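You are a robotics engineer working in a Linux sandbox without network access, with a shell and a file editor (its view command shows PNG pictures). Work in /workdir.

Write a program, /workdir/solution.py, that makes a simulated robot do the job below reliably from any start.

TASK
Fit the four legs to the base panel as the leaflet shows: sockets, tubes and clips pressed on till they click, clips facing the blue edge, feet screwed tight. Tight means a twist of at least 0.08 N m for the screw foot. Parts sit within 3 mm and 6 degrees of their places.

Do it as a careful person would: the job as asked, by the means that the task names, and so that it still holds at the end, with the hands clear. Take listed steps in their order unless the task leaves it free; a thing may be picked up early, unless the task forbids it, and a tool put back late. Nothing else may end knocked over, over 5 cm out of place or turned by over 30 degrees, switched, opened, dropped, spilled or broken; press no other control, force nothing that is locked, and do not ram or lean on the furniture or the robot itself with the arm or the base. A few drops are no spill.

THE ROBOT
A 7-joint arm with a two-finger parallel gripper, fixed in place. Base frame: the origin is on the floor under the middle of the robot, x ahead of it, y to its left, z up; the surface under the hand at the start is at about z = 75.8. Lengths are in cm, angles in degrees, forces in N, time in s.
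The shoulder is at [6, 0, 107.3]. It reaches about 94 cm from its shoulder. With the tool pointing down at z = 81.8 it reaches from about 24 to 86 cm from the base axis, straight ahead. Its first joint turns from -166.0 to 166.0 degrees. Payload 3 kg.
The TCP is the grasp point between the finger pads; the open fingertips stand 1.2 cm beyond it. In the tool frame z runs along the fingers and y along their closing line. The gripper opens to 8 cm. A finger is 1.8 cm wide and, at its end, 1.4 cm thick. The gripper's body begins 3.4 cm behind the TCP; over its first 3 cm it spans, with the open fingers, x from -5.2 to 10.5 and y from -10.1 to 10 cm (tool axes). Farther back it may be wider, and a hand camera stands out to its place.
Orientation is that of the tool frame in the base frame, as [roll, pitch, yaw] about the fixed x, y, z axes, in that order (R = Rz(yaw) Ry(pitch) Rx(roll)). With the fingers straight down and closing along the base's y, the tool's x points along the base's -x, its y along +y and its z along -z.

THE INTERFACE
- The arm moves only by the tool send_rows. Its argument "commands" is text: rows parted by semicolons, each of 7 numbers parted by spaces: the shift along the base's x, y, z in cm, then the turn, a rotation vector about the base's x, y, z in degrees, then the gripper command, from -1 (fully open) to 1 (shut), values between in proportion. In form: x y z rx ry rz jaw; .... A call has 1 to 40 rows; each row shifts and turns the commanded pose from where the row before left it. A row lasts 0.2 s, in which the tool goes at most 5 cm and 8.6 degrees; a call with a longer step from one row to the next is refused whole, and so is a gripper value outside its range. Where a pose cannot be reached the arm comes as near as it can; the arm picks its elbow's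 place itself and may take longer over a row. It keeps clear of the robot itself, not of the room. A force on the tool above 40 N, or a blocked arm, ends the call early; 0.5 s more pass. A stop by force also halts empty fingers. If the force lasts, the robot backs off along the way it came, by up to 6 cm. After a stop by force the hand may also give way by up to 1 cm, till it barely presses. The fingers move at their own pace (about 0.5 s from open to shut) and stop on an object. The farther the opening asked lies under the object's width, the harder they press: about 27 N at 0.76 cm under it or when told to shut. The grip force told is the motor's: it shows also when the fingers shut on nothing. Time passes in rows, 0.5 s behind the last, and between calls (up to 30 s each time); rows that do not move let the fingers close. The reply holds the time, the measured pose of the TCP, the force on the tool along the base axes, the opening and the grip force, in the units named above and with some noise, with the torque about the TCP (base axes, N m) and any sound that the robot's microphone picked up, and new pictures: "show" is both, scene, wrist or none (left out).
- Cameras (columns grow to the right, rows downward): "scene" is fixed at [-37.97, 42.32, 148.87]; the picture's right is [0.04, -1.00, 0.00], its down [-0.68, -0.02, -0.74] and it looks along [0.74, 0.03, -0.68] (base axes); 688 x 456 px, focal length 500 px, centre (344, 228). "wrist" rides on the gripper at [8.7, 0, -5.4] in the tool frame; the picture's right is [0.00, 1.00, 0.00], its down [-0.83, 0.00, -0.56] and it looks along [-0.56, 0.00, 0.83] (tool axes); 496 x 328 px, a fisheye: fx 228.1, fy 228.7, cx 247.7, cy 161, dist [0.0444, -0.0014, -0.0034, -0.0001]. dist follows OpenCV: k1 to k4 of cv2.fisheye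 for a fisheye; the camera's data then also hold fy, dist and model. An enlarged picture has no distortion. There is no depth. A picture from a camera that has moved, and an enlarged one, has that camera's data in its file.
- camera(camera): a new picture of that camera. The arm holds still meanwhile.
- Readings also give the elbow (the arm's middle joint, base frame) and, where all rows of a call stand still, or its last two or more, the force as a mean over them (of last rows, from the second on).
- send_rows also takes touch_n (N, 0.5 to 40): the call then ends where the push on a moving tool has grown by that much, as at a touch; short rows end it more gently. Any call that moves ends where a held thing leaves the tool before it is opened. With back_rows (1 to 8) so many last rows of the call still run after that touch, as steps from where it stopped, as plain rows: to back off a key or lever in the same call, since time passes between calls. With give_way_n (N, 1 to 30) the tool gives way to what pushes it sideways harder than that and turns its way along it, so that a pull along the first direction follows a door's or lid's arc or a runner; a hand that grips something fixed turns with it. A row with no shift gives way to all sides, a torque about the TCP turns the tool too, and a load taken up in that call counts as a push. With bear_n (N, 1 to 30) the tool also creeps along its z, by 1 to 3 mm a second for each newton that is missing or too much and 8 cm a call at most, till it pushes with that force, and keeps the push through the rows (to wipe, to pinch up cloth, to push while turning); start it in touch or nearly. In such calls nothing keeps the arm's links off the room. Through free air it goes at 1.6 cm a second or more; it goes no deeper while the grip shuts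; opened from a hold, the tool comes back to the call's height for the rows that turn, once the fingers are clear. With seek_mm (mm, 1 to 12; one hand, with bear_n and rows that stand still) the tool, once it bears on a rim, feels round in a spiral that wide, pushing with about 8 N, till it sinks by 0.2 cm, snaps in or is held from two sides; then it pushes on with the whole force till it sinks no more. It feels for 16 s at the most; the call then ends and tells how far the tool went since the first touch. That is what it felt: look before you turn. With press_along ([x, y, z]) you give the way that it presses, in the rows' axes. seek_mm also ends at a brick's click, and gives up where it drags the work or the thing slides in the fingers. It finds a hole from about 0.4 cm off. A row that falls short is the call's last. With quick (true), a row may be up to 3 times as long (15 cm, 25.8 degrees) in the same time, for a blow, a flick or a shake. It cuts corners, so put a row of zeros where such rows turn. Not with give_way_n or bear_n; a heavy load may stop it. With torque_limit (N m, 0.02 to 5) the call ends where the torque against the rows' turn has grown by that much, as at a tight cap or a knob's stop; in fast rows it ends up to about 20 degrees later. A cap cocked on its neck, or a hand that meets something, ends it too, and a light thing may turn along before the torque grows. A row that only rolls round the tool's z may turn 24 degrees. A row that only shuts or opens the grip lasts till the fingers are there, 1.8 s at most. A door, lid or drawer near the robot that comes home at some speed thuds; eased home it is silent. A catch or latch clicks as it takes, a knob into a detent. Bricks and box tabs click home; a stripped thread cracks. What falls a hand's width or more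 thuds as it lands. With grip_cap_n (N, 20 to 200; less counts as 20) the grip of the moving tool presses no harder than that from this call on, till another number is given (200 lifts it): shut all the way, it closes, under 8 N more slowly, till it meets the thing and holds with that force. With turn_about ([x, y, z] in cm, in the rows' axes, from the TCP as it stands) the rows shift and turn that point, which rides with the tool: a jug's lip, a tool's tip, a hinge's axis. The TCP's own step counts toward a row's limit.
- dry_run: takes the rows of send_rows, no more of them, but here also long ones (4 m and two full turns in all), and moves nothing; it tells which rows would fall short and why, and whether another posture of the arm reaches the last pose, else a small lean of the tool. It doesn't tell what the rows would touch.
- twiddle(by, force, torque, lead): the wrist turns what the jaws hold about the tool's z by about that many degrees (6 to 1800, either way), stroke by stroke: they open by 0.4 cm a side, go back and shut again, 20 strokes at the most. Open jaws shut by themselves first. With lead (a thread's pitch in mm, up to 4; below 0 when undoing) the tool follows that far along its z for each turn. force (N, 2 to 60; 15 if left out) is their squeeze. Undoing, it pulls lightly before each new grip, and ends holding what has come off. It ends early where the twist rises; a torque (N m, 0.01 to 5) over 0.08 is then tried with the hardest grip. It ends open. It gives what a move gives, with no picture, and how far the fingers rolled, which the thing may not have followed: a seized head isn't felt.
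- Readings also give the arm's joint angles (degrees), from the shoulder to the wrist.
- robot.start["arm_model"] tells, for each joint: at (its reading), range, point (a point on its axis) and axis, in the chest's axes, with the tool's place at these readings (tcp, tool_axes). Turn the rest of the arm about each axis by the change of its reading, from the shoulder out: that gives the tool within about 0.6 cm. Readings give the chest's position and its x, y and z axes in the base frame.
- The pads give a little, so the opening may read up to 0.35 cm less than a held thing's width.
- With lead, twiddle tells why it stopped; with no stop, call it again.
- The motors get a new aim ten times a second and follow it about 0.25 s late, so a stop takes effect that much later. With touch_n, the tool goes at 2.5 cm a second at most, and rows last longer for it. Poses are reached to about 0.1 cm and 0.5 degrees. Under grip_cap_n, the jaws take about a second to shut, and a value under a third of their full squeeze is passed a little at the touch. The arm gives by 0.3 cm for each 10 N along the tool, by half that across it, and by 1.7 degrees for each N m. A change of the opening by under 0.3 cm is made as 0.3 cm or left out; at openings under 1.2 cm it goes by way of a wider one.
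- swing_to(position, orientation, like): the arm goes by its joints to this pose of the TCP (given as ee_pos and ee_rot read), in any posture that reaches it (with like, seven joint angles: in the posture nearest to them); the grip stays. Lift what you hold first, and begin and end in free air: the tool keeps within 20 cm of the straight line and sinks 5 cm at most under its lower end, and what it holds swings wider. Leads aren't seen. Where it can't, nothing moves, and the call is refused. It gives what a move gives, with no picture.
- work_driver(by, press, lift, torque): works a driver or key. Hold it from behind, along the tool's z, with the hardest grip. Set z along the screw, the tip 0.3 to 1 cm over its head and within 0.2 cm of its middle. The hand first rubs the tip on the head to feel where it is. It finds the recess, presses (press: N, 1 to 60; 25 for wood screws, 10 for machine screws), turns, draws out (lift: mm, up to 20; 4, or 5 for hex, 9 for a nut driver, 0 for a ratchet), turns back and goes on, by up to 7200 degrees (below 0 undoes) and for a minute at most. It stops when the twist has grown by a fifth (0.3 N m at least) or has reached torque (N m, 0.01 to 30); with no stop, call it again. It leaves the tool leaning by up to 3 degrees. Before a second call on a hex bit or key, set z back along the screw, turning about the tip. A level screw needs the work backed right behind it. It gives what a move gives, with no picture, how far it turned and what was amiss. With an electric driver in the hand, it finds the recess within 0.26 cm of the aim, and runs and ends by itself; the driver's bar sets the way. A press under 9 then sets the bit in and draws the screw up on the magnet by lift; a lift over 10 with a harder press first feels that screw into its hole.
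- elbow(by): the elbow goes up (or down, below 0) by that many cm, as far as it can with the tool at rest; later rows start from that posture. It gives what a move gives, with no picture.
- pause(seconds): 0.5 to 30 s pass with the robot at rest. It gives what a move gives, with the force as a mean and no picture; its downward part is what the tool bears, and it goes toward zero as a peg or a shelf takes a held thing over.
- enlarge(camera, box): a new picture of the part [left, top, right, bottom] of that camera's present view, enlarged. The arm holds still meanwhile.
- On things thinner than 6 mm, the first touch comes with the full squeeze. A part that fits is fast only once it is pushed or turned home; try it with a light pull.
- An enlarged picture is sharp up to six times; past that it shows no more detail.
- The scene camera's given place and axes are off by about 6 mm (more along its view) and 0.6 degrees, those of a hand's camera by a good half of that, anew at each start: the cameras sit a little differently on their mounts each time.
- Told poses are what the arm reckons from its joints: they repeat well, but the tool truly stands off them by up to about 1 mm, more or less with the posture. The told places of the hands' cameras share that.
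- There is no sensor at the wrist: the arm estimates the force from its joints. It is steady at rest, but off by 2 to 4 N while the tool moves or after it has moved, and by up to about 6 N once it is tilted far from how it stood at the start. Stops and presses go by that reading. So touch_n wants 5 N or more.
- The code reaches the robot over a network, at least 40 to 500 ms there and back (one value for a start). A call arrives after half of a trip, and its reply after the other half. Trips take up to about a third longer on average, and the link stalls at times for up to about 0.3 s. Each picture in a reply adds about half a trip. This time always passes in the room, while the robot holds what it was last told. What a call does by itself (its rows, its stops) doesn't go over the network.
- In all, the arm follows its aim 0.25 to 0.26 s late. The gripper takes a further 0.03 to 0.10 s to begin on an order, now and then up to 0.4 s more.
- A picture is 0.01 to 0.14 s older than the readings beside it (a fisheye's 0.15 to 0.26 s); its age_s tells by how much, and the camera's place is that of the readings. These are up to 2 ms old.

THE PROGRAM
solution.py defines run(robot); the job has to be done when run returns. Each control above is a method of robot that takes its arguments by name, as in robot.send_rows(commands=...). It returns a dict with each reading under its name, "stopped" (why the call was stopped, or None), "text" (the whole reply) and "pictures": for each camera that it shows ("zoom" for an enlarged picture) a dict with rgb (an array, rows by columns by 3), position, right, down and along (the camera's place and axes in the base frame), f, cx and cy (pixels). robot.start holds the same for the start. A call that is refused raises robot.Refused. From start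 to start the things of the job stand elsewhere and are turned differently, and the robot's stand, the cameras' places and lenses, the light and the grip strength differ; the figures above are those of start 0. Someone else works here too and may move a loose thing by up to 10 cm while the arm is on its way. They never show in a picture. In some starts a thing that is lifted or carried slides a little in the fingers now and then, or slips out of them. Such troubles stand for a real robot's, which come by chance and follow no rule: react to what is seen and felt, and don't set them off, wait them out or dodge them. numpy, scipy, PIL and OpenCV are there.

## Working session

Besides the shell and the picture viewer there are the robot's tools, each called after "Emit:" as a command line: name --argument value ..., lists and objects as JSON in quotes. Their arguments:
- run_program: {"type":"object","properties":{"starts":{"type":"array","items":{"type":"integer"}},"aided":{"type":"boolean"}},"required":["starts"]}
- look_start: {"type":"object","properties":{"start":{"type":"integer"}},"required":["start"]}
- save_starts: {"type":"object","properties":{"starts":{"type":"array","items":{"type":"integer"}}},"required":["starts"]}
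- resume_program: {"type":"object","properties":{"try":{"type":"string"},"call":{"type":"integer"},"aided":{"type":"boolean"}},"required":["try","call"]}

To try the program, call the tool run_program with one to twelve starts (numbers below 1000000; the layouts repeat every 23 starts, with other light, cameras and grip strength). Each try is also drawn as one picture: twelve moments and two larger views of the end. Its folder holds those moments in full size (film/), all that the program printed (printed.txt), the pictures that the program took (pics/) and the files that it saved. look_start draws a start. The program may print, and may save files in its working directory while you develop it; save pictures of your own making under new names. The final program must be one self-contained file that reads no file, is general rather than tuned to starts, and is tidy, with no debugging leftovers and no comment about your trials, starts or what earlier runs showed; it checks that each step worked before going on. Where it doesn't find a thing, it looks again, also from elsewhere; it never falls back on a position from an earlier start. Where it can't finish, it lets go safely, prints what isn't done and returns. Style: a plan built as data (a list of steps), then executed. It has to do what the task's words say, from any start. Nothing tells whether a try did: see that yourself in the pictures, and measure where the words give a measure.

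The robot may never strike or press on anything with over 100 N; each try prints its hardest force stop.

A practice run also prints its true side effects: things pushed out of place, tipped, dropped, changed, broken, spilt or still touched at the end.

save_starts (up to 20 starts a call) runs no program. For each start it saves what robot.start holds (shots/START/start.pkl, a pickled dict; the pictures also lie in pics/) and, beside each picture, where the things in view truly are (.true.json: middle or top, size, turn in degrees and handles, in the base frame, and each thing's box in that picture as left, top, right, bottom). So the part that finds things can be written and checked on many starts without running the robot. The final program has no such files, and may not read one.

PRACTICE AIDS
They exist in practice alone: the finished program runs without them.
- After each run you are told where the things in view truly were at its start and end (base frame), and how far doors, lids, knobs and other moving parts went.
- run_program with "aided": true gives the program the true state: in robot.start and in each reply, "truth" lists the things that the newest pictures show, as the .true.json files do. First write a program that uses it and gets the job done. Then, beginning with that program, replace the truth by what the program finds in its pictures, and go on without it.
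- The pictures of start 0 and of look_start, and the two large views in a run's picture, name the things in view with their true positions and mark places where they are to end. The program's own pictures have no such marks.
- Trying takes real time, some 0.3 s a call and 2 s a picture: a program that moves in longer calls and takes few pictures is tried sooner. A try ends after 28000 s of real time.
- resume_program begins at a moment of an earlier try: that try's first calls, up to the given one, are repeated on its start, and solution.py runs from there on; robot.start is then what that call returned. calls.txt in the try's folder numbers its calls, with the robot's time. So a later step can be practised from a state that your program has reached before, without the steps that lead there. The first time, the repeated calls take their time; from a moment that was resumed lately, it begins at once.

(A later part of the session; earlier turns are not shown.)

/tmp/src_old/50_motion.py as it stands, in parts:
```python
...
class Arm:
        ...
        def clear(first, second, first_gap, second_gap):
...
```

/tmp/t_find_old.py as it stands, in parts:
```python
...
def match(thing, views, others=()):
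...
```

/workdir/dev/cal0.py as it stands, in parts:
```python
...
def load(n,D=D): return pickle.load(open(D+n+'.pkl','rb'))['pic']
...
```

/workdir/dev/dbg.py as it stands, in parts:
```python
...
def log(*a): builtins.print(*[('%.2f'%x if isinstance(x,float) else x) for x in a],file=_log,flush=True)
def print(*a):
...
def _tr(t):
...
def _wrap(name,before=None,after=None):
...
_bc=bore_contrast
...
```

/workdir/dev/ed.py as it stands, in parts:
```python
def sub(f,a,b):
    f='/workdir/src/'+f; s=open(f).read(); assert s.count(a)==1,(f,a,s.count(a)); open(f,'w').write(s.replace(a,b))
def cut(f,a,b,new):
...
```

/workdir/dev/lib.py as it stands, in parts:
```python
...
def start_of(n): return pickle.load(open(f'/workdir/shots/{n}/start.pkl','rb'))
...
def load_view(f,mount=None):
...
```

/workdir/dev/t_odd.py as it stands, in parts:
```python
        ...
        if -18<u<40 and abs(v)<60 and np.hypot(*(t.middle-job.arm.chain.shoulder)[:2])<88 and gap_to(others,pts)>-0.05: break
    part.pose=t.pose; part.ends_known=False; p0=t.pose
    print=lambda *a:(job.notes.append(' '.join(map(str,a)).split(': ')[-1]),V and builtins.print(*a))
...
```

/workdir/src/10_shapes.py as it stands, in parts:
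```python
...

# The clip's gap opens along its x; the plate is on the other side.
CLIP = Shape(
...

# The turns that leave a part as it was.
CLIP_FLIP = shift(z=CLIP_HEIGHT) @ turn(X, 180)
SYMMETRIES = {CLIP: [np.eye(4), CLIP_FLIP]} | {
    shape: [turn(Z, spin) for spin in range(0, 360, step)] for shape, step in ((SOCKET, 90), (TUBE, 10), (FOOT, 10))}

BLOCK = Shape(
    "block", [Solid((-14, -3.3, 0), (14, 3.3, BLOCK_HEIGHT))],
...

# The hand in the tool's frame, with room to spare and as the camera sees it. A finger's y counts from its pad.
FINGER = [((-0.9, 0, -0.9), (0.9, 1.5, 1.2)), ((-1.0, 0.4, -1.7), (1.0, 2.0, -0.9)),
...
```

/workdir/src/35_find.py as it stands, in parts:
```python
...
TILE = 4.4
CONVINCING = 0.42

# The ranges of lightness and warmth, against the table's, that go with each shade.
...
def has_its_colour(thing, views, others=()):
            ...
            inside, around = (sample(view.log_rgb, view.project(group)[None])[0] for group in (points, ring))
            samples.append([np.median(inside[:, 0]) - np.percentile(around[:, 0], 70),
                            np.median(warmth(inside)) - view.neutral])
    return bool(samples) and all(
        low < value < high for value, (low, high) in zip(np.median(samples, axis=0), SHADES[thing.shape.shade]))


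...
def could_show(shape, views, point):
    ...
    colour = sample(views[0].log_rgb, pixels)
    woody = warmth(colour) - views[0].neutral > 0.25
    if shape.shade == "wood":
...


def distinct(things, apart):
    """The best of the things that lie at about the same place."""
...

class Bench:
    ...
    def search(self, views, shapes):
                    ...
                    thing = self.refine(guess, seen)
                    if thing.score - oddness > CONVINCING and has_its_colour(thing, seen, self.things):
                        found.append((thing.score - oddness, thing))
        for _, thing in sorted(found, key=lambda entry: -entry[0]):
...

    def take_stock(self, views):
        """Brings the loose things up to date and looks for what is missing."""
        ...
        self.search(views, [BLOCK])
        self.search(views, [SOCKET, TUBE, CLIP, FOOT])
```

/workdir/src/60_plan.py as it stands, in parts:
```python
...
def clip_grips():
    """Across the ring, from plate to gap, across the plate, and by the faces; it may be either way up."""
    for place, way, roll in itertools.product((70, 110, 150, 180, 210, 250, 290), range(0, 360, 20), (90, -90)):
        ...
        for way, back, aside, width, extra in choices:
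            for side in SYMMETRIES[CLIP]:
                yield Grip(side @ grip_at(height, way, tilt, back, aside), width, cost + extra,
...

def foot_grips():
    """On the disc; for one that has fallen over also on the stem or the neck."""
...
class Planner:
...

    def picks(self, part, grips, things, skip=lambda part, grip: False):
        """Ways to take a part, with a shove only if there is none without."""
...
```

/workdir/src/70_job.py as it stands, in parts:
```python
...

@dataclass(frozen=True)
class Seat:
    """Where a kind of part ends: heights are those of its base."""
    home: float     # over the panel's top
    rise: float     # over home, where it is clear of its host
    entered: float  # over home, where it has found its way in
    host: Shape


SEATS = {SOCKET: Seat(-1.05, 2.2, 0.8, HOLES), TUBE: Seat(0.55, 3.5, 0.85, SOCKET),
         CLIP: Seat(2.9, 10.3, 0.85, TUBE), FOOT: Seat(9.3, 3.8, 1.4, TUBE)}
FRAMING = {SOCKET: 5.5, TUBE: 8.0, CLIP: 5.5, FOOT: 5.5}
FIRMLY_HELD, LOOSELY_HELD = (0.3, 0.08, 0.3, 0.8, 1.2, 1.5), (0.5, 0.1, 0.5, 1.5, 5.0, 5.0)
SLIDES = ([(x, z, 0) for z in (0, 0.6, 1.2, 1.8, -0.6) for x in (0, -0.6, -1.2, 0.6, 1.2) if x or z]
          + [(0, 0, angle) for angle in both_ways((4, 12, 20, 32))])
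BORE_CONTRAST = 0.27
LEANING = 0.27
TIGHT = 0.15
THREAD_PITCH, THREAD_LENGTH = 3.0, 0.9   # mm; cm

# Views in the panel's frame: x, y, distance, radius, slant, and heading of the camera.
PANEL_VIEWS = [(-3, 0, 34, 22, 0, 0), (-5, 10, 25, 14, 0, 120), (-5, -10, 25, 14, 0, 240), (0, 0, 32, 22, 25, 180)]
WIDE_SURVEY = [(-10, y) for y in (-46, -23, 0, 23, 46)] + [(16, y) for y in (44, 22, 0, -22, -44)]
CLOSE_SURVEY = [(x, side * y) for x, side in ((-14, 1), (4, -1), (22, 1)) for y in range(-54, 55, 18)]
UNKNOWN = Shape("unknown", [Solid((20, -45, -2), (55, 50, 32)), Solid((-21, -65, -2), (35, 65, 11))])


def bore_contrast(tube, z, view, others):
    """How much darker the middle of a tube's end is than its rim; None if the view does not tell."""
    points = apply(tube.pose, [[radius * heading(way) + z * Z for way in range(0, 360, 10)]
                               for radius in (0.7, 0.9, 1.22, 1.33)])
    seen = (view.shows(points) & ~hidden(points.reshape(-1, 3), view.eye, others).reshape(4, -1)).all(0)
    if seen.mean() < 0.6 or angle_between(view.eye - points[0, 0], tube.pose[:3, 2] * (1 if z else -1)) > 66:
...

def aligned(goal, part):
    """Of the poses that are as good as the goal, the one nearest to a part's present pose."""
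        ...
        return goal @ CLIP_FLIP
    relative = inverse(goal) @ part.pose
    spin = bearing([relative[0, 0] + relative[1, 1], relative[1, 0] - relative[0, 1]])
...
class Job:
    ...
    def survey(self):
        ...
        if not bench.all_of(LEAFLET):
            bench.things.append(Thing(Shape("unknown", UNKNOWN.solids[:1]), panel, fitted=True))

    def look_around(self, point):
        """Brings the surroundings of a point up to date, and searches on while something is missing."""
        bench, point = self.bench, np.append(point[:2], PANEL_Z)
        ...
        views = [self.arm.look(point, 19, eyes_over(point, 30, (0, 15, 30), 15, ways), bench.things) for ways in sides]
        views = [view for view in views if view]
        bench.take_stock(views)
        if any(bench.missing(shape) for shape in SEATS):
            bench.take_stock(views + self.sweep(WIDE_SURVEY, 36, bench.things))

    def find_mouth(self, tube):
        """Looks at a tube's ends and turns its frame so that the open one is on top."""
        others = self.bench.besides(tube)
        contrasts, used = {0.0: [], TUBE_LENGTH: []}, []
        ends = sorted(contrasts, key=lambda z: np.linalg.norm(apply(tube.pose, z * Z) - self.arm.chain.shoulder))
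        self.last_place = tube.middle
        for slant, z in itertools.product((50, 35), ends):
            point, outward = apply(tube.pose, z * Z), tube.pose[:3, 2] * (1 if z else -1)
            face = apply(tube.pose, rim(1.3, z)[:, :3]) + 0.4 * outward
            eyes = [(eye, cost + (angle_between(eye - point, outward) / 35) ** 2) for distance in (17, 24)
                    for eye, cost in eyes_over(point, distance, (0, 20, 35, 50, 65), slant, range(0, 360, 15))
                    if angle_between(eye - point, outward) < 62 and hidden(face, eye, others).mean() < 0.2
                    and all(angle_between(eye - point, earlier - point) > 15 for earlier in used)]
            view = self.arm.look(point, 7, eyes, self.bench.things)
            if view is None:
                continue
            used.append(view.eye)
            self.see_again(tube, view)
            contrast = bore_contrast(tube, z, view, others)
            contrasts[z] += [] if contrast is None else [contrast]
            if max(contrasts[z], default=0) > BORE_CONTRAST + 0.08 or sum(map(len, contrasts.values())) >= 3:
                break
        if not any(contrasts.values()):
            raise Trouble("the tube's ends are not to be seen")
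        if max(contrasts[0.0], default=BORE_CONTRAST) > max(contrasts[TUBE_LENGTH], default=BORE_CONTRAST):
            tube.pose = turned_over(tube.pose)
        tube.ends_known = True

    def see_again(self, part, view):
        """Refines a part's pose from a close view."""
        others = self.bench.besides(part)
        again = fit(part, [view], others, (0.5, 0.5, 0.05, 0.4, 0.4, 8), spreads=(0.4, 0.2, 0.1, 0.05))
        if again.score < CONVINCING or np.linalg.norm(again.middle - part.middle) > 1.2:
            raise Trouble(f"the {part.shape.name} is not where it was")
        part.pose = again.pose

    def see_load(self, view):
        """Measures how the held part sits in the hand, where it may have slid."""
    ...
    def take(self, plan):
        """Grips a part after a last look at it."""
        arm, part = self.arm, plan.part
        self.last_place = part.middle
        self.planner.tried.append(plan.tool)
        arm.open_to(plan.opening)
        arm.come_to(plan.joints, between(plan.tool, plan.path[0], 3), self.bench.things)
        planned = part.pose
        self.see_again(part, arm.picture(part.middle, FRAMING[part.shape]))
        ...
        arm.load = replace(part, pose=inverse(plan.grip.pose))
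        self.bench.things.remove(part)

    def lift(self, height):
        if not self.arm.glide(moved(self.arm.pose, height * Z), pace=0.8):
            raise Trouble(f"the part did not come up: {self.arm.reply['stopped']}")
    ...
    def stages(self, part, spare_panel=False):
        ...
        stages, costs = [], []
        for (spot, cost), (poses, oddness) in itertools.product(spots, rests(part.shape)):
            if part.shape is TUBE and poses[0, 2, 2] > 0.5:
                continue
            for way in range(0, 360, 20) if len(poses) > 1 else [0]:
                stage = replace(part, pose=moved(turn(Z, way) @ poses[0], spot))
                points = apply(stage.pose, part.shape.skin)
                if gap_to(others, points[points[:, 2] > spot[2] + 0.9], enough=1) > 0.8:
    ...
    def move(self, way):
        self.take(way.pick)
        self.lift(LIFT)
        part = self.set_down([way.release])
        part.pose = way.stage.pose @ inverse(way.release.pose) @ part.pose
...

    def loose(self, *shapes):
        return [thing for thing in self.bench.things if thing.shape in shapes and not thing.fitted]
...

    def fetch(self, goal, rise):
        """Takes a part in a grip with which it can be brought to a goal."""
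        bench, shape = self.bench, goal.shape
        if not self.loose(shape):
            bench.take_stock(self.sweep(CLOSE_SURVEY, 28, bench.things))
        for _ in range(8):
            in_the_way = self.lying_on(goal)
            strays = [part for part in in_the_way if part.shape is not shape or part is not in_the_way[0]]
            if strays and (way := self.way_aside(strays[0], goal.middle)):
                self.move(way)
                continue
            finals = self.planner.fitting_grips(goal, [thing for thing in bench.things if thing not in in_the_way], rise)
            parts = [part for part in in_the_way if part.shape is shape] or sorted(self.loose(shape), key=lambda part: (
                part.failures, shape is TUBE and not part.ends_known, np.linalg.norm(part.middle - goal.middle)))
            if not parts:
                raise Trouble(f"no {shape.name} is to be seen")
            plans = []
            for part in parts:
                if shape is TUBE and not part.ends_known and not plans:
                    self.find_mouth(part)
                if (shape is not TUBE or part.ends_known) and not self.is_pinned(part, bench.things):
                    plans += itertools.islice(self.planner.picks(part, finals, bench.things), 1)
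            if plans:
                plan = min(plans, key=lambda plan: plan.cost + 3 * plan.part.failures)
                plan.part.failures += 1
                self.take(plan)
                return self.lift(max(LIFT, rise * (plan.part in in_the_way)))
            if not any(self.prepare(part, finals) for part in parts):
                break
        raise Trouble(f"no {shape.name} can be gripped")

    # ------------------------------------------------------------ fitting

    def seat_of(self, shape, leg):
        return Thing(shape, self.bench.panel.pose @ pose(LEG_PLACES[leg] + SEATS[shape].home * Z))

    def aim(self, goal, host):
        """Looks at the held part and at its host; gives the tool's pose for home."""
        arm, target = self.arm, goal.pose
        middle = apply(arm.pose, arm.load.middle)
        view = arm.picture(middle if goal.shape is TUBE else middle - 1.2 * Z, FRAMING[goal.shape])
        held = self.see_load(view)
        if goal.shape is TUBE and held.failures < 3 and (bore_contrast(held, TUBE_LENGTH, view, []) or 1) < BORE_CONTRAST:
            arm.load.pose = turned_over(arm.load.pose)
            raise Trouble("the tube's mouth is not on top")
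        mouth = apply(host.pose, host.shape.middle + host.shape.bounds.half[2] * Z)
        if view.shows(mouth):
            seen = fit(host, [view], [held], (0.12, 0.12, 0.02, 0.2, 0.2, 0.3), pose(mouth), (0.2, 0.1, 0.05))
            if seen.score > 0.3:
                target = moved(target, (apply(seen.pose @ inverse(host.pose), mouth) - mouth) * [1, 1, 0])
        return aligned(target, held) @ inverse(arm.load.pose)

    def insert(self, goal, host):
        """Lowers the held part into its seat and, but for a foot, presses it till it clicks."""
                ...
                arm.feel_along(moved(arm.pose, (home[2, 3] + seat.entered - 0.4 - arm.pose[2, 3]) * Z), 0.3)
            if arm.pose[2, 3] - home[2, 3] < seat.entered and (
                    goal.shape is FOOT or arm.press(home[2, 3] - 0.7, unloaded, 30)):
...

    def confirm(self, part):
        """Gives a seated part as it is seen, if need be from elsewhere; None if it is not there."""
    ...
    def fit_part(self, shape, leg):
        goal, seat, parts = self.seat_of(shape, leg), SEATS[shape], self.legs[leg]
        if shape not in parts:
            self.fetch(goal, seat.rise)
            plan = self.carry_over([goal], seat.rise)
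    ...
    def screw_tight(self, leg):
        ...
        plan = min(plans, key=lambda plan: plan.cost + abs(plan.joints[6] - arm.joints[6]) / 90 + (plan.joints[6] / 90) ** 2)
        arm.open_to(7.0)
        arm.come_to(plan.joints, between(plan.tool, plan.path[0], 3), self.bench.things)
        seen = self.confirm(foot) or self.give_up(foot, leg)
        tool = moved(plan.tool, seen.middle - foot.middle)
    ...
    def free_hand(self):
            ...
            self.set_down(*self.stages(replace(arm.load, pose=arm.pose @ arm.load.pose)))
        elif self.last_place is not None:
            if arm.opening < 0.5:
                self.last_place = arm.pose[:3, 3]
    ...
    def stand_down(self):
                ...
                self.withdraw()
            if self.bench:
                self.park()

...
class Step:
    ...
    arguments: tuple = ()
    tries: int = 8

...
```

```bash
cd /workdir; cp -r src /tmp/src_022; cat > /tmp/e.py <<'E'
exec(open('/workdir/dev/ed.py').read())
# ---- shapes
sub('10_shapes.py','''# The clip's gap opens along its x; the plate is on the other side.''','''# The clip's gap opens along its x; the plate is on the other side. Its bore is chamfered below.''')
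cut('10_shapes.py','''# The turns that leave a part as it was.''','''BLOCK = Shape(''','''# The turns that leave a part as it was.
SYMMETRIES = {shape: [turn(Z, spin) for spin in range(0, 360, step)]
              for shape, step in ((SOCKET, 90), (TUBE, 10), (CLIP, 360), (FOOT, 10))}

''')
sub('10_shapes.py','''# The hand in the tool's frame, with room''','''@dataclass(frozen=True)
class Seat:
    """Where a kind of part ends: heights are those of its base."""
    home: float     # over the panel's top
    rise: float     # over home, where it is clear of its host
    entered: float  # over home, where it has found its way in
    host: Shape


SEATS = {SOCKET: Seat(-1.05, 2.2, 0.8, HOLES), TUBE: Seat(0.55, 3.5, 0.85, SOCKET),
         CLIP: Seat(2.9, 10.3, 0.85, TUBE), FOOT: Seat(9.3, 3.8, 1.4, TUBE)}


@dataclass(frozen=True)
class Mark:
    """What tells one end of a part from the other: a step in brightness between two pairs of rings."""
    z: float
    rings: tuple
    contrast: float


# The tube's mouth and the clip's chamfer.
MARKS = {TUBE: Mark(TUBE_LENGTH, (0.7, 0.9, 1.22, 1.33), 0.27),
         CLIP: Mark(0.0, (1.72, 1.77, 1.9, 1.95), 0.075)}


def turned_over(shape):
    """The turn that swaps a part's ends."""
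    return shift(z=2 * shape.middle[2]) @ turn(X, 180)


# The hand in the tool's frame, with room''')
# ---- finding
sub('35_find.py','''CONVINCING = 0.42
''','''CONVINCING, CERTAIN = 0.42, 0.65
''')
cut('35_find.py','''            samples.append([np.median(inside''','''    return bool(samples)''','''            reflected = 0.35 * max(np.median(warmth(around)) - view.neutral, 0)
            samples.append([np.median(inside[:, 0]) - np.percentile(around[:, 0], 70),
                            np.median(warmth(inside)) - view.neutral - reflected])
''')
cut('35_find.py','''    woody = warmth(colour)''','''def distinct''','''    tone = warmth(colour) - views[0].neutral
    if shape.shade == "wood":
        return np.mean(tone > 0.25) > 0.25
    edges = views[0].strength(np.linalg.norm(sample(views[0].gradient, pixels), axis=-1)) > 0.5
    dark = colour[..., 0] < np.percentile(views[0].log_rgb[::8, ::8, 0], 70) - 0.5
    return edges.sum() > 15 and ((tone < 0.3) & ~dark if shape.shade == "white" else (tone < 0.42) & dark).sum() > 25


''')
sub('35_find.py','''                    if thing.score - oddness > CONVINCING and has_its_colour(thing, seen, self.things):
''','''                    if thing.score - oddness > (CONVINCING if has_its_colour(thing, seen, self.things) else CERTAIN):
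''')
sub('35_find.py','''    def take_stock(self, views):''','''    def seat_of(self, shape, leg):
        return Thing(shape, self.panel.pose @ pose(LEG_PLACES[leg] + SEATS[shape].home * Z))

    def is_on_leg(self, part):
        return np.linalg.norm((apply(self.panel.pose, LEG_PLACES) - part.middle)[:, :2], axis=1).min() < 1.5

    def search_seats(self, views):
        """Adds the missing parts that have dropped into a seat."""
        for shape, leg in itertools.product(SEATS, range(len(LEG_PLACES))):
            seat = self.seat_of(shape, leg)
            seen = best_views(views, seat.middle, 4)
            if seen and self.missing(shape) > 0 and all(
                    np.linalg.norm(other.middle - seat.middle) > 2.2 for other in self.all_of(shape)):
                loose = moved(seat.pose, (SEATS[shape].entered - 0.5) * Z)
                poses = np.array([loose @ turn(Z, degrees) for degrees in RESTS[shape][0][1]])
                thing = fit(scan(shape, poses, seen, 0.6), seen, self.things, (0.5, 0.5, 0.4, 6, 6, 10))
                if thing.score > CONVINCING and has_its_colour(thing, seen, self.things):
                    self.things.append(thing)

    def take_stock(self, views):''')
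sub('35_find.py','''        self.search(views, [SOCKET, TUBE, CLIP, FOOT])''','''        self.search(views, SEATS)
        self.search_seats(views)

    def pushes(self, part):
        """Shifts along its level that give a part room, the shortest first."""
        others, points = self.besides(part), apply(part.pose, part.shape.skin)
        points = points[points[:, 2] > part.base + 0.5]
        least = min(gap_to(others, points), 0.4) - 0.25
        for length, way in itertools.product((3, 5, 8, 12), range(0, 360, 12)):
            step = length * heading(way)
            u, v, _ = apply(inverse(self.panel.pose), part.middle + step)
            if (TABLE_X[0] + 6 < u and abs(v) < TABLE_Y[1] - 6 and gap_to(others, points + step) > 1.5
                    and gap_to(others, points + np.linspace(0, step, length + 1)[:, None]) > least
                    and any(abs(level - part.base) < 0.4 for level in self.levels(part.shape, part.middle + step, -0.5))):
                yield step''')
# ---- planning
sub('60_plan.py','''    """Across the ring, from plate to gap, across the plate, and by the faces; it may be either way up."""''','''    """Across the ring, from plate to gap, across the plate; for one that has fallen over also from below."""''')
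cut('60_plan.py','''            for side in SYMMETRIES[CLIP]:''','''def foot_grips''','''            tool = grip_at(height, way, tilt, back, aside)
            fitting = tilt >= 35 and 80 < way < 280 and extra < MAKESHIFT
            yield Grip(tool, width, cost + extra, (way, tilt, back), fitting)
            yield Grip(turned_over(CLIP) @ tool, width, cost + extra, ("below", way, tilt, back), False)


''')
sub('60_plan.py','''    def picks(self, part, grips''','''    def nudge(self, part, step, things):
        """A way to push a part by a step with the shut fingers, or None."""
        body, way = Body(self.chain, 0), unit(step)
        others, points = [thing for thing in things if thing is not part], apply(part.pose, part.shape.skin)
        ahead = points @ way
        contact = points[ahead < ahead.min() + 0.8].mean(0)
        for tilt, roll in itertools.product((0, 25, -25, 45, -45), range(0, 360, 30)):
            start = pose(contact) @ grip_at(0, bearing(way) + roll, tilt)
            start = moved(start, (part.base + 0.5 - apply(start, body.points)[:, 2].min()) * Z)
            hand = apply(start, body.points)
            start = moved(start, (ahead.min() - 0.6 - (hand[hand[:, 2] < part.base + 2.5] @ way).max()) * way)
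            path = [start @ shift(z=-APPROACH), start, moved(start, step + 0.6 * way)]
            down, along = between(*path[:2]), between(*path[1:], 0.7)
            if body.hand_gap(things, down) > 0.2 and body.hand_gap(others, along + between(
                    path[2], path[2] @ shift(z=-APPROACH))) > 0.2:
                (joints,), (strain,) = self.chain.reach(start)
                postures = self.chain.follow(joints, along[::3] + along[-1:]) if strain < TOO_DEAR else None
                if postures is not None and body.arm_gap(others, postures) > ARM_MARGIN:
                    return Plan(strain, part, None, joints, 0, path)
        return None

    def picks(self, part, grips''')
# ---- job
cut('70_job.py','''@dataclass(frozen=True)
class Seat:''','''FRAMING =''','')
sub('70_job.py','''BORE_CONTRAST = 0.27
''','')
cut('70_job.py','''def bore_contrast(''','''    relative = inverse(goal)''','''def end_vote(part, z, view, others):
    """How far a part's end at the height z bears out its supposed way up: -1 to 1, or 0 if it is not seen."""
    mark, ways = MARKS[part.shape], np.arange(0, 360, 4) if part.shape is TUBE else np.arange(40, 320, 4)
    points = apply(part.pose, [[radius * heading(way) + z * Z for way in ways] for radius in mark.rings])
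    seen = view.shows(points) & ~hidden(points.reshape(-1, 3), view.eye, others).reshape(4, -1)
    seen = seen.all(0).reshape(-1, 5).all(1)
    if seen.mean() < 0.6 or angle_between(view.eye - points[0, 0], part.pose[:3, 2] * (1 if z else -1)) > 66:
        return 0.0
    light = sample(view.log_rgb.mean(-1), view.project(points))
    steps = (light[2:].mean(0) - light[:2].mean(0)).reshape(-1, 5).mean(1)[seen]
    contrast = np.percentile(steps if part.shape is TUBE else np.abs(steps), 70)
    return float(np.clip(2.5 * (contrast / mark.contrast - 1), -0.6, 1)) * (1 if z == mark.z else -1)


def aligned(goal, part):
    """Of the poses that are as good as the goal, the one nearest to a part's present pose."""
''')
cut('70_job.py','''        views = [view for view in views if view]
        bench.take_stock(views)
        if any(bench.missing(shape) for shape in SEATS):''','''    def see_load''','''        views = [view for view in views if view]
        bench.take_stock(views)
        for places, distance in ((WIDE_SURVEY, 36), (CLOSE_SURVEY, 28)):
            if any(bench.missing(shape) for shape in SEATS):
                views += self.sweep(places, distance, bench.things)
                bench.take_stock(views)

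    def find_ends(self, part):
        """Looks at the ends of a tube or a clip and turns its frame the way that they show."""
        others, votes, used = self.bench.besides(part), [], []
        ends = sorted((0.0, 2 * part.shape.middle[2]),
                      key=lambda z: np.linalg.norm(apply(part.pose, z * Z) - self.arm.chain.shoulder))
        self.last_place = part.middle
        for slant, z in itertools.product((50, 35, 50), ends):
            point, outward = apply(part.pose, z * Z), part.pose[:3, 2] * (1 if z else -1)
            face = apply(part.pose, rim(MARKS[part.shape].rings[-1], z)[:, :3]) + 0.4 * outward
            eyes = [(eye, cost + (angle_between(eye - point, outward) / 35) ** 2) for distance in (17, 24)
                    for eye, cost in eyes_over(point, distance, (0, 20, 35, 50, 65), slant, range(0, 360, 15))
                    if angle_between(eye - point, outward) < 62 and hidden(face, eye, others).mean() < 0.2
                    and all(angle_between(eye - point, earlier - point) > 15 for earlier in used)]
            if view := self.arm.look(point, FRAMING[part.shape] - 1, eyes, self.bench.things):
                used.append(view.eye)
                self.see_again(part, view)
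                votes.append(end_vote(part, z, view, others))
            if abs(sum(votes)) >= 1 or np.count_nonzero(votes) >= 3:
                break
        if sum(votes) < 0:
            part.pose = part.pose @ turned_over(part.shape)
        part.ends_known = any(votes)

    def see_again(self, part, view):
        """Refines a part's pose from a close view."""
        others, spreads = self.bench.besides(part), (0.4, 0.2, 0.1, 0.05)
        again = fit(part, [view], others, (0.5, 0.5, 0.05, 0.4, 0.4, 8), spreads=spreads)
        if again.score < 0.55:
            free = fit(part, [view], others, (0.5, 0.5, 0.3, 5, 5, 8), spreads=spreads)
            again = free if free.score > again.score + 0.15 and free.base > TABLE_Z - 0.2 else again
        if again.score < CONVINCING or np.linalg.norm(again.middle - part.middle) > 1.2:
            raise Trouble(f"the {part.shape.name} is not where it was")
        part.pose = again.pose

''')
sub('70_job.py','''        """Grips a part after a last look at it."""''','''        """Grips a part after a last look at it, and lifts it clear."""''')
sub('70_job.py','''        self.bench.things.remove(part)

    def lift''','''        self.bench.things.remove(part)
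        self.lift(max(LIFT, SEATS[part.shape].rise * self.bench.is_on_leg(part)))

    def lift''')
sub('70_job.py','''        self.take(way.pick)
        self.lift(LIFT)
''','''        self.take(way.pick)
''')
sub('70_job.py','''        for (spot, cost), (poses, oddness) in itertools.product(spots, rests(part.shape)):
            if part.shape is TUBE and poses[0, 2, 2] > 0.5:
                continue
            for way in range(0, 360, 20) if len(poses) > 1 else [0]:
                stage = replace(part, pose=moved(turn(Z, way) @ poses[0], spot))
''','''        for (spot, cost), (rest, ways, oddness) in itertools.product(spots, staging_rests(part.shape)):
            for way in ways:
                stage = replace(part, pose=moved(turn(Z, way) @ rest, spot))
''')
sub('70_job.py','''def aligned(goal, part):''','''def staging_rests(shape):
    """The ways to set a part down, each with its headings and its oddness. A tube is not stood up."""
    for poses, oddness in rests(shape):
        ways = range(0, 360, 20) if len(poses) > 1 else [0]
        if shape is not TUBE or len(poses) > 1:
            yield poses[0], ways, oddness
        if shape is CLIP and abs(poses[0, 2, 0]) < 0.5:
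            yield poses[0] @ turned_over(CLIP), ways, oddness


def aligned(goal, part):''')
sub('70_job.py','''    def loose(self, *shapes):''','''    def nudge(self, part):
        """Pushes a part that is hemmed in to where it has room; tells whether there was a way."""
        arm, things = self.arm, self.bench.things
        plans = (self.planner.nudge(part, step, things) for step in self.bench.pushes(part))
        plan = not part.stands_tall and next(filter(None, plans), None)
        if not plan:
            return False
        self.last_place = part.middle
        arm.open_to(0)
        arm.come_to(plan.joints, between(plan.path[1], plan.path[0], 3), things)
        if arm.feel_along(plan.path[1]):
            arm.feel_along(plan.path[2], 0.3)
            arm.glide(moved(arm.pose, 0.5 * unit(plan.path[1] - plan.path[2])[:3, 3]))
        part.pose = moved(part.pose, (arm.pose - plan.path[1])[:3, 3] * [1, 1, 0])
        self.withdraw()
        arm.open_to(8)
        self.look_around(part.middle)
        return True

    def loose(self, *shapes):''')
cut('70_job.py','''        bench, shape = self.bench, goal.shape
        if not self.loose(shape):''','''    def aim(''','''        bench, shape = self.bench, goal.shape
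        for _ in range(10):
            in_the_way = self.lying_on(goal)
            strays = [part for part in in_the_way if part.shape is not shape or part is not in_the_way[0]]
            if strays and self.clear_away(strays[0], goal.middle):
                continue
            fixtures = [thing for thing in bench.things if thing not in in_the_way]
            finals = self.planner.fitting_grips(goal, fixtures, SEATS[shape].rise)
            parts = [part for part in in_the_way if part.shape is shape] or sorted(self.loose(shape), key=lambda part: (
                part.failures, not part.ends_known, np.linalg.norm(part.middle - goal.middle)))
            if not parts:
                raise Trouble(f"no {shape.name} is to be seen")
            plans = []
            for part in parts:
                if shape in MARKS and not part.ends_known and not plans:
                    self.find_ends(part)
                if (shape not in MARKS or part.ends_known) and not self.is_pinned(part, bench.things):
                    plans += itertools.islice(self.planner.picks(part, finals, bench.things), 1)
            if plans:
                plan = min(plans, key=lambda plan: plan.cost + 3 * plan.part.failures)
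                plan.part.failures += 1
                return self.take(plan)
            if not any(self.prepare(part, finals) for part in parts) and not any(map(self.nudge, parts)):
                break
        raise Trouble(f"no {shape.name} can be gripped")

    # ------------------------------------------------------------ fitting

''')
sub('70_job.py','''    def fetch(self, goal, rise):''','''    def clear_away(self, part, point):
        """Gets a part out of the way; tells whether it could be moved."""
        if way := self.way_aside(part, point):
            self.move(way)
        return bool(way) or self.nudge(part)

    def fetch(self, goal):''')
sub('70_job.py','''self.fetch(goal, seat.rise)''','''self.fetch(goal)''')
cut('70_job.py','''        if goal.shape is TUBE and held.failures < 3''','''        mouth = apply(host.pose''','''        if goal.shape in MARKS and held.failures < 3 and end_vote(held, 2 * goal.shape.middle[2], view, []) < -0.3:
            arm.load.ends_known = False
            raise Trouble(f"the {goal.shape.name} seems to be upside down")
''')
cut('70_job.py','''            if arm.pose[2, 3] - home[2, 3] < seat.entered and (''','''    def confirm''','''            entered = arm.pose[2, 3] - home[2, 3] < seat.entered
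            if entered and (goal.shape is FOOT or arm.press(home[2, 3] - 0.7, unloaded, 30)):
                return
            self.lift(home[2, 3] + seat.rise - arm.pose[2, 3])
        if entered and goal.shape is CLIP:
            arm.load.pose = arm.load.pose @ turned_over(CLIP)
            raise Trouble("the clip does not click; it may be upside down")
        raise Trouble(f"the {goal.shape.name} does not go home")

''')
s=open('/workdir/src/70_job.py').read().replace('self.seat_of(','self.bench.seat_of(').replace('tries: int = 8','tries: int = 12'); open('/workdir/src/70_job.py','w').write(s)
sub('70_job.py','''        arm.open_to(7.0)
        arm.come_to(plan.joints, between(plan.tool, plan.path[0], 3), self.bench.things)
        seen = self.confirm(foot) or''','''        self.planner.tried.append(plan.tool)
        arm.open_to(7.0)
        arm.come_to(plan.joints, between(plan.tool, plan.path[0], 3), self.bench.things)
        seen = self.confirm(foot) or''')
sub('70_job.py','''        if self.last_place is not None:
            self.look_around(self.last_place)''','''        if self.bench:
            self.look_around(self.bench.panel.middle if self.last_place is None else self.last_place)''')
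E
python /tmp/e.py && grep -n "CLIP_FLIP\|bore_contrast\|find_mouth\|seat_of" src/*.py dev/*.py | cut -c1-150; cat dev/t_find.py
```

```text
src/35_find.py:203:    def seat_of(self, shape, leg):
src/35_find.py:212:            seat = self.seat_of(shape, leg)
src/70_job.py:431:        goal, seat, parts = self.bench.seat_of(shape, leg), SEATS[shape], self.legs[leg]
src/70_job.py:448:        arm, foot, goal = self.arm, self.legs[leg][FOOT], self.bench.seat_of(FOOT, leg)
dev/dbg.py:67:_bc=bore_contrast
dev/dbg.py:68:def bore_contrast(t,z,v,o):
dev/t_held.py:8:        print(f[-17:],h.shape.name,*out, bore_contrast(r,TUBE_LENGTH,v,[]) if h.shape is TUBE else '')
dev/t_job.py:46:def bore_contrast(t,z,v,o):
dev/t_odd.py:14:        p=job.loose(s)[rng.integers(len(job.loose(s)))]; p.pose=job.seat_of(s,l).pose; p.fitted=True; job.legs[l][s]=p
dev/t_odd.py:15:    part=job.loose(shape)[0]; home=part.middle; seat=job.seat_of(*order[last]).middle
dev/t_plan.py:9:            goal=job.seat_of(shape,leg); parts=job.loose(shape)
dev/t_survey.py:46:def bore_contrast(t,z,v,o):
exec(open('/workdir/dev/lib.py').read())
for n in map(int,sys.argv[1:]):
    cal,views=survey_of(n,"011" if os.path.isdir(f"runs/011_start{n}") else "012"); truth=[from_truth(t) for t in truth_of(n)]; t0=time.time()
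    b=Bench(cal['panel']); b.take_stock(views); out=[]
    for t in b.things[2:]:
        d=min([np.linalg.norm(o.middle-t.middle) for o in truth if o.shape is t.shape] or [0])
        out.append('%s%.2f%s'%(t.shape.name[0],t.score,'' if d<0.4 or t.shape is BLOCK else '!%.1f'%d)+('' if abs(t.pose[2,2])>0.9999 or abs(t.pose[2,2])<0.01 else '^%.0f'%angle_between(t.pose[:3,2],Z)))
    print(n,[b.missing(s) for s in COUNTS],' '.join(out),'%.0fs'%(time.time()-t0),flush=True)
    if os.environ.get("SAVE"): pickle.dump([(t.shape.name,t.pose) for t in b.things],open(f'/workdir/dev/layout{n}.pkl','wb'))
```

```bash
cd /workdir; cat > /tmp/e.py <<'E'
exec(open('/workdir/dev/ed.py').read())
sub('70_job.py','''        if self.bench:
            self.look_around(self.bench.panel.middle if self.last_place is None else self.last_place)''','''        if self.last_place is not None:
            self.look_around(self.last_place)''')
sub('70_job.py','''panel, fitted=True))

    def look_around''','''panel, fitted=True))
        self.last_place = bench.panel.middle

    def look_around''')
sub('70_job.py','''0.5 * unit(plan.path[1] - plan.path[2])[:3, 3]))''','''0.5 * unit((plan.path[1] - plan.path[2])[:3, 3])))''')
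def rep(f,a,b):
    s=open(f).read(); assert a in s,(f,a); open(f,'w').write(s.replace(a,b))
rep('dev/dbg.py','''_bc=bore_contrast
def bore_contrast(t,z,v,o):
    r=_bc(t,z,v,o); log('bore',v.n,z,r); return r''','''_bc=end_vote
def end_vote(t,z,v,o):
    r=_bc(t,z,v,o); log('vote',t.shape.name,v.n,z,r,'up %.1f'%t.pose[2,2],_tr(t)); return r
_wrap('nudge',after=lambda s,r,k,p:log('NUDGE',p.shape.name,p.middle,r))''')
rep('dev/t_job.py','''def bore_contrast(t,z,v,o):
    if t.ends_known: return 0.6
    if not hasattr(t,'mouth'): t.mouth=TUBE_LENGTH if rng.random()<(.5 if abs(t.pose[2,2])<.5 or MODE!='plain' else 1) else 0.0
    return 0.6 if z==t.mouth else 0.0
''','''def end_vote(t,z,v,o):
    if t.ends_known: return 1.0
    if not hasattr(t,'right'): t.right=rng.random()<(.5 if abs(t.pose[2,2])<.5 or MODE=='random' or MODE=='moved' and t.shape is TUBE else 1)
    return 0.6 if t.right else -0.6
_nudge=Job.nudge
def nudge(s,p):
    s.shoving=True; t=time.time(); a=p.middle; r=_nudge(s,p); s.shoving=False; s.notes.append('nudge %s %s %.1fcm %ds'%(p.shape.name,r,np.linalg.norm(p.middle-a),time.time()-t)); return r
Job.nudge=nudge
''')
rep('dev/t_odd.py','job.seat_of','b.seat_of')
rep('dev/t_odd.py',"part.ends_known=False;","part.ends_known=False; part.right=rng.random()<0.5;")
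E
python /tmp/e.py; nproc; free -g | head -2; (for n in 0 3 6 9 12 15 18; do echo $n $((n+1)) $((n+2)); done | sed 's/ 20//' | OMP_NUM_THREADS=1 xargs -P 4 -L1 python dev/t_find.py) 2>&1 | cut -c1-200
```

```text
2
               total        used        free      shared  buff/cache   available
Mem:               3           0           3           0           0           3
9 [0, 0, 0, 0, 0] l0.87 b0.67 b0.66 t0.85 t0.83 f0.82 t0.75 t0.75 c0.75 f0.73^68 c0.70 f0.67 s0.56 s0.55 f0.52 s0.49 s0.47 79s
0 [0, 0, 0, 0, 0] l0.89 b0.79 b0.71 t0.85 t0.80 f0.79 f0.78 t0.76 c0.73 c0.73 f0.70^68 t0.68 s0.66 s0.59 s0.57 s0.54 f0.53 80s
6 [0, 0, 0, 0, 0] l0.90 b0.79 b0.78 t0.87 t0.86 t0.86 t0.83 f0.82 f0.82 c0.79 f0.78 f0.77 c0.77 s0.67 s0.65 s0.63 s0.61 86s
3 [0, 1, 0, 0, 0] l0.70 b0.73 b0.73 f0.83 f0.83 f0.80 f0.75 t0.73 c0.72 c0.70 t0.68 s0.63 s0.61 s0.59 s0.56 t0.53 87s
10 [0, 0, 0, 0, 0] l0.91 b0.91 b0.89 t0.92 t0.89 t0.86^91 t0.83 f0.82 f0.82 f0.79 f0.79 c0.79 c0.78 s0.71 s0.70 s0.69 s0.62 82s
4 [0, 0, 0, 0, 0] l0.91 b0.85 b0.78 t0.92 t0.89 f0.85 f0.84 f0.81 t0.79 c0.75 c0.74 t0.74 f0.72 s0.65 s0.65 s0.64 s0.63 75s
7 [0, 0, 0, 0, 0] l0.89 b0.82 b0.74 t0.83 f0.77 t0.76 f0.75 c0.73 f0.71 t0.69 t0.66 c0.65 s0.61 s0.59 f0.59 s0.56 s0.48 78s
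1 [0, 0, 0, 0, 0] l0.66 b0.82 b0.79 t0.91 f0.86 t0.85 f0.84 f0.84 f0.80 t0.78 c0.77 c0.77 t0.75 s0.67 s0.67 s0.64 s0.62 87s
11 [0, 0, 0, 0, 0] l0.88 b0.74 b0.73 t0.88 t0.86 f0.86 f0.85 f0.85 t0.83 f0.80 c0.77 c0.76 t0.73 s0.63 s0.61 s0.58 s0.52 73s
5 [0, 0, 0, 0, 0] l0.87 b0.82 b0.69 t0.86 t0.83 t0.79 f0.78 f0.73 f0.71 c0.69 f0.68 t0.67 c0.65 s0.60 s0.57 s0.56 s0.54 75s
2 [0, 0, 0, 0, 0] l0.92 b0.90 b0.83 t0.91 f0.85 f0.84 t0.83 t0.82 t0.78 f0.77 c0.76 c0.75 f0.71 s0.70 s0.70 s0.69 s0.67 75s
8 [0, 0, 0, 0, 0] l0.64 b0.81 b0.75 t0.88 f0.82 f0.82 f0.79 t0.76 t0.75 c0.74 t0.73 c0.72 s0.67 s0.64 f0.64 s0.60 s0.59 80s
12 [0, 0, 0, 0, 0] l0.91 b0.85 b0.83 t0.89 t0.89 f0.86 f0.85 t0.85 f0.84 f0.82 c0.79 c0.78 t0.75 s0.73 s0.72 s0.70 s0.66 62s
15 [0, 0, 0, 0, 0] l0.88 b0.82 b0.80 t0.85 f0.85 f0.85 f0.80 t0.78 c0.77 c0.76 t0.75 t0.67 f0.66 s0.65 s0.65 s0.64 s0.57 66s
18 [0, 0, 0, 0, 0] l0.90 b0.77 b0.77 t0.88 f0.83 f0.83 f0.81 t0.79 c0.78 t0.78 f0.75 c0.74 t0.72 s0.63 s0.63 s0.61 s0.58 63s
13 [0, 0, 0, 0, 0] l0.91 b0.85 b0.82 t0.93 t0.89 t0.89 t0.89 f0.87 f0.85 f0.82 c0.80 c0.78 s0.72 s0.71 s0.71 s0.69 f0.65 56s
19 [1, 1, 0, 0, 0] b0.77^1 b0.67 t0.85 t0.81 f0.81 f0.80 f0.79 f0.73 c0.72 t0.71 s0.63 c0.63 s0.61 s0.51 48s
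16 [0, 0, 0, 0, 0] l0.65 b0.77 b0.72 t0.92 t0.87 f0.87 t0.86 f0.86 t0.85 f0.83 f0.82 c0.75 c0.75 s0.66 s0.64 s0.60 s0.59 55s
14 [0, 0, 0, 0, 0] l0.92 b0.88 b0.88 t0.89 f0.88 t0.86 f0.84 f0.84 t0.83 c0.83 t0.83 c0.80 f0.79 s0.71 s0.68 s0.66 s0.61 35s
17 [0, 0, 0, 0, 0] l0.90 b0.80 b0.79 f0.83 f0.82 t0.80 c0.77 f0.77 c0.76 t0.75 t0.73 t0.72 s0.68 f0.67 s0.65 s0.64 s0.61 36s
```

```bash
cd /workdir; sed 's#/workdir/src/#/tmp/src_022/#' dev/lib.py > /tmp/lib_old.py; sed 's#/workdir/dev/lib.py#/tmp/lib_old.py#' dev/t_find.py > /tmp/t_find_old.py; OMP_NUM_THREADS=1 python /tmp/t_find_old.py 3 19 &
cat > /tmp/a.py <<'E'
exec(open('/workdir/dev/lib.py').read())
import re
# replay every look-around of batch 022 that ended with something missing
for d in sorted(glob.glob('runs/022_start*')):
    L=open(d+'/log.txt').read().split('\n'); done=0
    for i,l in enumerate(L):
        if l.startswith('stock') and '[0, 0, 0, 0, 0]' not in l and done<1:
            j=max(k for k in range(i) if L[k]=='recover'); ns=[int(m[1]) for x in L[j:i] if (m:=re.match(r'\s+(\d+) picture.* 19$',x))]
            fs=[d+'/v%04d.pkl'%n for n in ns]; vs=[load_view(f) for f in fs]; th=things_at(fs[0]); done+=1
            b=Bench(th[0].pose); b.things+=th[2:]; before=list(b.things); t0=time.time(); b.take_stock(vs)
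            print(d,ns,[b.missing(s) for s in COUNTS],[(t.shape.name,t.middle,round(t.score,2)) for t in b.things if t not in before],'%ds'%(time.time()-t0),flush=True)
E
OMP_NUM_THREADS=1 python /tmp/a.py; wait
```

```text
runs/022_start35 [798, 801] [0, 0, 0, 0, 0] [('foot', array([33.38, 40.55, 77.69]), np.float64(0.72))] 1s
runs/022_start39 [617, 620] [0, 0, 0, 0, 0] [('foot', array([ 53.54, -20.58,  75.91]), np.float64(0.62)), ('foot', array([63.18, -5.1 , 88.61]), np.float64(0.76))] 1s
runs/022_start41 [578, 581] [0, 0, 0, 0, 0] [('foot', array([58.18, -9.98, 88.52]), np.float64(0.78))] 0s
runs/022_start50 [689, 692] [0, 0, 0, 0, 0] [('foot', array([43.76, 15.44, 88.51]), np.float64(0.77))] 0s
3 [0, 1, 0, 0, 0] l0.70 b0.73 b0.73 f0.83 f0.83 f0.80 f0.75 t0.73 c0.72 c0.70 t0.68 s0.63 s0.61 s0.59 s0.56 t0.53 37s
19 [1, 1, 0, 0, 0] b0.77^1 b0.67 t0.85 t0.81 f0.81 f0.80 f0.79 f0.73 c0.72 t0.71 s0.63 c0.63 s0.61 s0.51 26s
```

```bash
cd /workdir; tail -1 dev/t_odd.py | cut -c200-; export OMP_NUM_THREADS=1; (timeout 560 python dev/t_odd.py clip 0 100 101 102 103 104 105 106 107 108 109 110 111 & timeout 560 python dev/t_odd.py clip 3 112 113 114 115 116 117 ; timeout 250 python dev/t_odd.py clip 1 118 119 100 101; wait) 2>&1 | cut -c1-220
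```

```text
.1f'%gap_to(others,pts[pts[:,2]>t.base+1.5],enough=9),rob.worst if rob.worst[0]<0.05 else '',job.notes or '',flush=True)
clip 3 112 ok 5s takes 2 at 23 -24 z74 r75 room 6.3  
clip 3 113 ok 8s takes 2 at 3 16 z76 r65 room 1.5  
clip 3 114 ok 7s takes 2 at 0 -7 z76 r54 room 1.5  
clip 0 100 ok 28s takes 3 at -1 -15 z76 r59 room 1.8  
clip 3 115 ok 8s takes 2 at -3 -47 z74 r66 room 2.7  
clip 0 101 ok 3s takes 1 at 4 -6 z76 r49 room 1.9  
clip 3 116 ok 5s takes 2 at 2 -29 z74 r55 room 1.2  
clip 3 117 ok 2s takes 1 at 2 -5 z76 r51 room 1.5  
clip 0 102 ok 16s takes 2 at 2 -5 z76 r53 room 1.8  
clip 1 118 ok 11s takes 2 at 3 -7 z76 r47 room 1.6  
clip 0 103 ok 3s takes 1 at 3 -29 z74 r57 room 3.9  
clip 1 119 ok 10s takes 2 at 0 -5 z76 r45 room 1.6  
clip 0 104 ok 15s takes 2 at 18 13 z74 r65 room 2.1  
clip 0 105 ok 3s takes 1 at 7 -19 z76 r66 room -0.0  
clip 1 100 ok 10s takes 2 at -1 -15 z76 r59 room 1.6  
clip 0 106 ok 4s takes 1 at -5 -11 z76 r43 room 0.2  
clip 0 107 ok 2s takes 1 at -10 49 z74 r77 room 4.1  
clip 0 108 ok 3s takes 1 at 9 -36 z77 r70 room 1.8  
clip 1 101 ok 11s takes 2 at 4 -6 z76 r49 room 1.7  
clip 0 109 ok 7s takes 2 at 9 -23 z74 r55 room 0.7  
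clip 0 110 ok 3s takes 1 at 7 3 z76 r58 room 1.8  
clip 0 111 ok 11s takes 2 at -2 -19 z76 r49 room 1.8  
```

```bash
cd /workdir; python - <<'E'
s=open('dev/t_odd.py').read()
s=s.replace("    part.pose=t.pose;","""    if os.environ.get('HEM'):
        while True:
            o=rng.choice([x for x in others if x.shape in (BLOCK,SOCKET,PANEL) and (x.fitted or x.shape is BLOCK)])
            a=bearing(o.pose[:3,0])+90*rng.integers(4); lv=PANEL_Z if o.shape is SOCKET else TABLE_Z
            c=o.middle+heading(a)*(9 if o.shape is SOCKET else 32)+heading(a+90)*rng.uniform(-1,1)*(2 if o.shape is SOCKET else 11)
            t=replace(part,pose=moved(turn(Z,a+90 if shape is TUBE else rng.uniform(0,360))@rests(shape)[way][0][0],np.append(c[:2],lv)))
            pts=apply(t.pose,shape.skin); hi=pts[:,2]>lv+0.4
            for k in range(400):
                if gap_to([o],pts[hi])<0.06: break
                pts-=0.1*heading(a); t.pose=moved(t.pose,-0.1*heading(a))
            u,v,_=apply(inverse(things[0].pose),t.middle)
            if k<399 and any(abs(l-lv)<.1 for l in b.levels(shape,t.middle,-0.5)) and -18<u<40 and abs(v)<60 and np.hypot(*(t.middle-job.arm.chain.shoulder)[:2])<85 and gap_to(others,pts)>-0.08: break
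        builtins.print(o.shape.name,end=' ')
    part.pose=t.pose;""")
open('dev/t_odd.py','w').write(s)
E
export OMP_NUM_THREADS=1 HEM=1; (timeout 570 python dev/t_odd.py tube 1 100 101 102 103 104 105 106 107 108 109 110 111 112 113 114 > /tmp/o1 & (timeout 280 python dev/t_odd.py foot 2 112 113 114 115 116 117 118 119; timeout 280 python dev/t_odd.py clip 0 118 119 100 101 102 103 104 105) > /tmp/o2; wait) 2>&1; cat /tmp/o1 /tmp/o2 | cut -c1-250
```

```text
socket tube 1 100 ok 5s takes 1 at -9 -11 z76 r50 room 0.3  
socket tube 1 101 ok 28s takes 2 at -5 -13 z76 r42 room 0.0  
socket tube 1 102 ok 6s takes 1 at -12 -16 z76 r42 room 0.3  
socket tube 1 103 ok 7s takes 1 at -12 14 z76 r41 room 0.3  
socket tube 1 104 ok 36s takes 3 at 9 -11 z76 r56 room 0.2  
socket tube 1 105 ok 25s takes 2 at -12 16 z76 r46 room 0.3  
block tube 1 106 ok 30s takes 2 at 13 32 z74 r66 room 0.0  
block tube 1 107 FAIL 80s takes 0 at 7 -36 z74 r53 room 0.0  ['there is no clear way for the arm', 'there is no clear way for the arm']
block tube 1 108 ok 101s takes 1 at -9 43 z74 r70 room 0.1  ['nudge tube True 3.1cm 0s', 'nudge tube True 3.1cm 0s']
socket tube 1 109 ok 6s takes 1 at -4 15 z76 r47 room 0.3  
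socket tube 1 110 ok 6s takes 1 at 8 11 z76 r59 room 0.3  
socket tube 1 111 ok 7s takes 1 at 7 -19 z76 r58 room 0.3  
socket tube 1 112 ok 7s takes 1 at 8 11 z76 r62 room 0.3  
panel tube 1 113 ok 6s takes 1 at 18 -5 z74 r77 room 0.0  
block tube 1 114 FAIL 51s takes 0 at 5 -43 z74 r78 room 0.0  ['nudge tube False 0.0cm 2s', 'no tube can be gripped', 'nudge tube False 0.0cm 2s', 'no tube can be gripped']
socket foot 2 112 FAIL 15s takes 0 at 4 -13 z76 r55 room -0.0  ['nudge foot False 0.0cm 0s', 'no foot can be gripped', 'nudge foot False 0.0cm 0s', 'no foot can be gripped']
panel foot 2 113 ok 2s takes 1 at -7 -22 z74 r55 room 0.1  
block foot 2 114 ok 22s takes 2 at 5 -44 z74 r78 room -0.0  ['nudge foot True 3.1cm 0s', 'nudge foot True 3.1cm 1s']
socket foot 2 115 FAIL 13s takes 0 at 10 -11 z76 r64 room 0.0  ['nudge foot False 0.0cm 0s', 'no foot can be gripped', 'nudge foot False 0.0cm 0s', 'no foot can be gripped']
socket foot 2 116 FAIL 14s takes 0 at 3 -14 z76 r52 room 0.2  ['nudge foot False 0.0cm 0s', 'no foot can be gripped', 'nudge foot False 0.0cm 0s', 'no foot can be gripped']
socket foot 2 117 ok 7s takes 2 at -6 -9 z76 r43 room 1.1  
block foot 2 118 ok 6s takes 2 at -2 -32 z74 r50 room 0.0  
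block foot 2 119 ok 2s takes 1 at 6 44 z74 r63 room 0.1  
socket clip 0 118 ok 8s takes 2 at -4 -14 z76 r41 room -0.0  
socket clip 0 119 ok 5s takes 2 at -7 -11 z76 r40 room 0.0  
panel clip 0 100 ok 11s takes 2 at 20 -7 z74 r76 room 0.0  
block clip 0 101 ok 17s takes 2 at -3 45 z74 r61 room -0.0  
block clip 0 102 ok 11s takes 2 at -13 -33 z74 r50 room 0.0  
socket clip 0 103 ok 10s takes 2 at -4 -13 z76 r45 room 0.0  
panel clip 0 104 ok 7s takes 2 at 7 -23 z74 r58 room 0.0  
socket clip 0 105 ok 27s takes 3 at -8 -19 z76 r52 room -0.0  
```

```bash
cd /workdir; cat > /tmp/a.py <<'E'
exec(open('/workdir/dev/lib.py').read())
ims=[]
for f,n,sh in (('odd_tube_1_107',7,TUBE),('odd_tube_1_114',14,TUBE),('odd_foot_2_112',12,FOOT),('odd_foot_2_115',15,FOOT),('odd_foot_2_116',16,FOOT)):
    th=[Thing(SH[a],p,fitted=k) for a,p,k in pickle.load(open(f'/tmp/{f}.pkl','rb'))]
    b=Bench(th[0].pose); b.things=th; b.panel=th[0]; ch=Chain(start_of(n)); P=Planner(ch)
    part=[t for t in th if t.shape is sh and not t.fitted][0]
    st=list(b.pushes(part)); print(f,len(st),[(round(np.linalg.norm(s)),round(bearing(s@th[0].pose[:3,:3]))) for s in st][:14],sum(P.nudge(part,s,th) is not None for s in st))
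    im=topmap(th,ch.shoulder,k=12); c=apply(inverse(th[0].pose),part.middle); ims.append(cv2.getRectSubPix(im,(440,440),((67-c[1])*12,(60-c[0])*12)))
sheet(ims,3,440)
E
python /tmp/a.py; OMP_NUM_THREADS=1 HEM=1 V=1 python dev/t_odd.py tube 1 107
```

```text
odd_tube_1_107 45 [(3, 24), (3, 36), (3, 48), (3, 60), (3, 72), (3, 84), (3, 96), (3, 108), (3, 120), (3, 132), (5, 12), (5, 24), (5, 36), (5, 48)] 37
odd_tube_1_114 5 [(8, -21), (12, -33), (12, -21), (12, -9), (12, -165)] 0
odd_foot_2_112 0 [] 0
odd_foot_2_115 0 [] 0
odd_foot_2_116 0 [] 0
block x: there is no clear way for the arm
x: there is no clear way for the arm
tube 1 107 FAIL 78s takes 0 at 7 -36 z74 r53 room 0.0  ['there is no clear way for the arm', 'there is no clear way for the arm']
```

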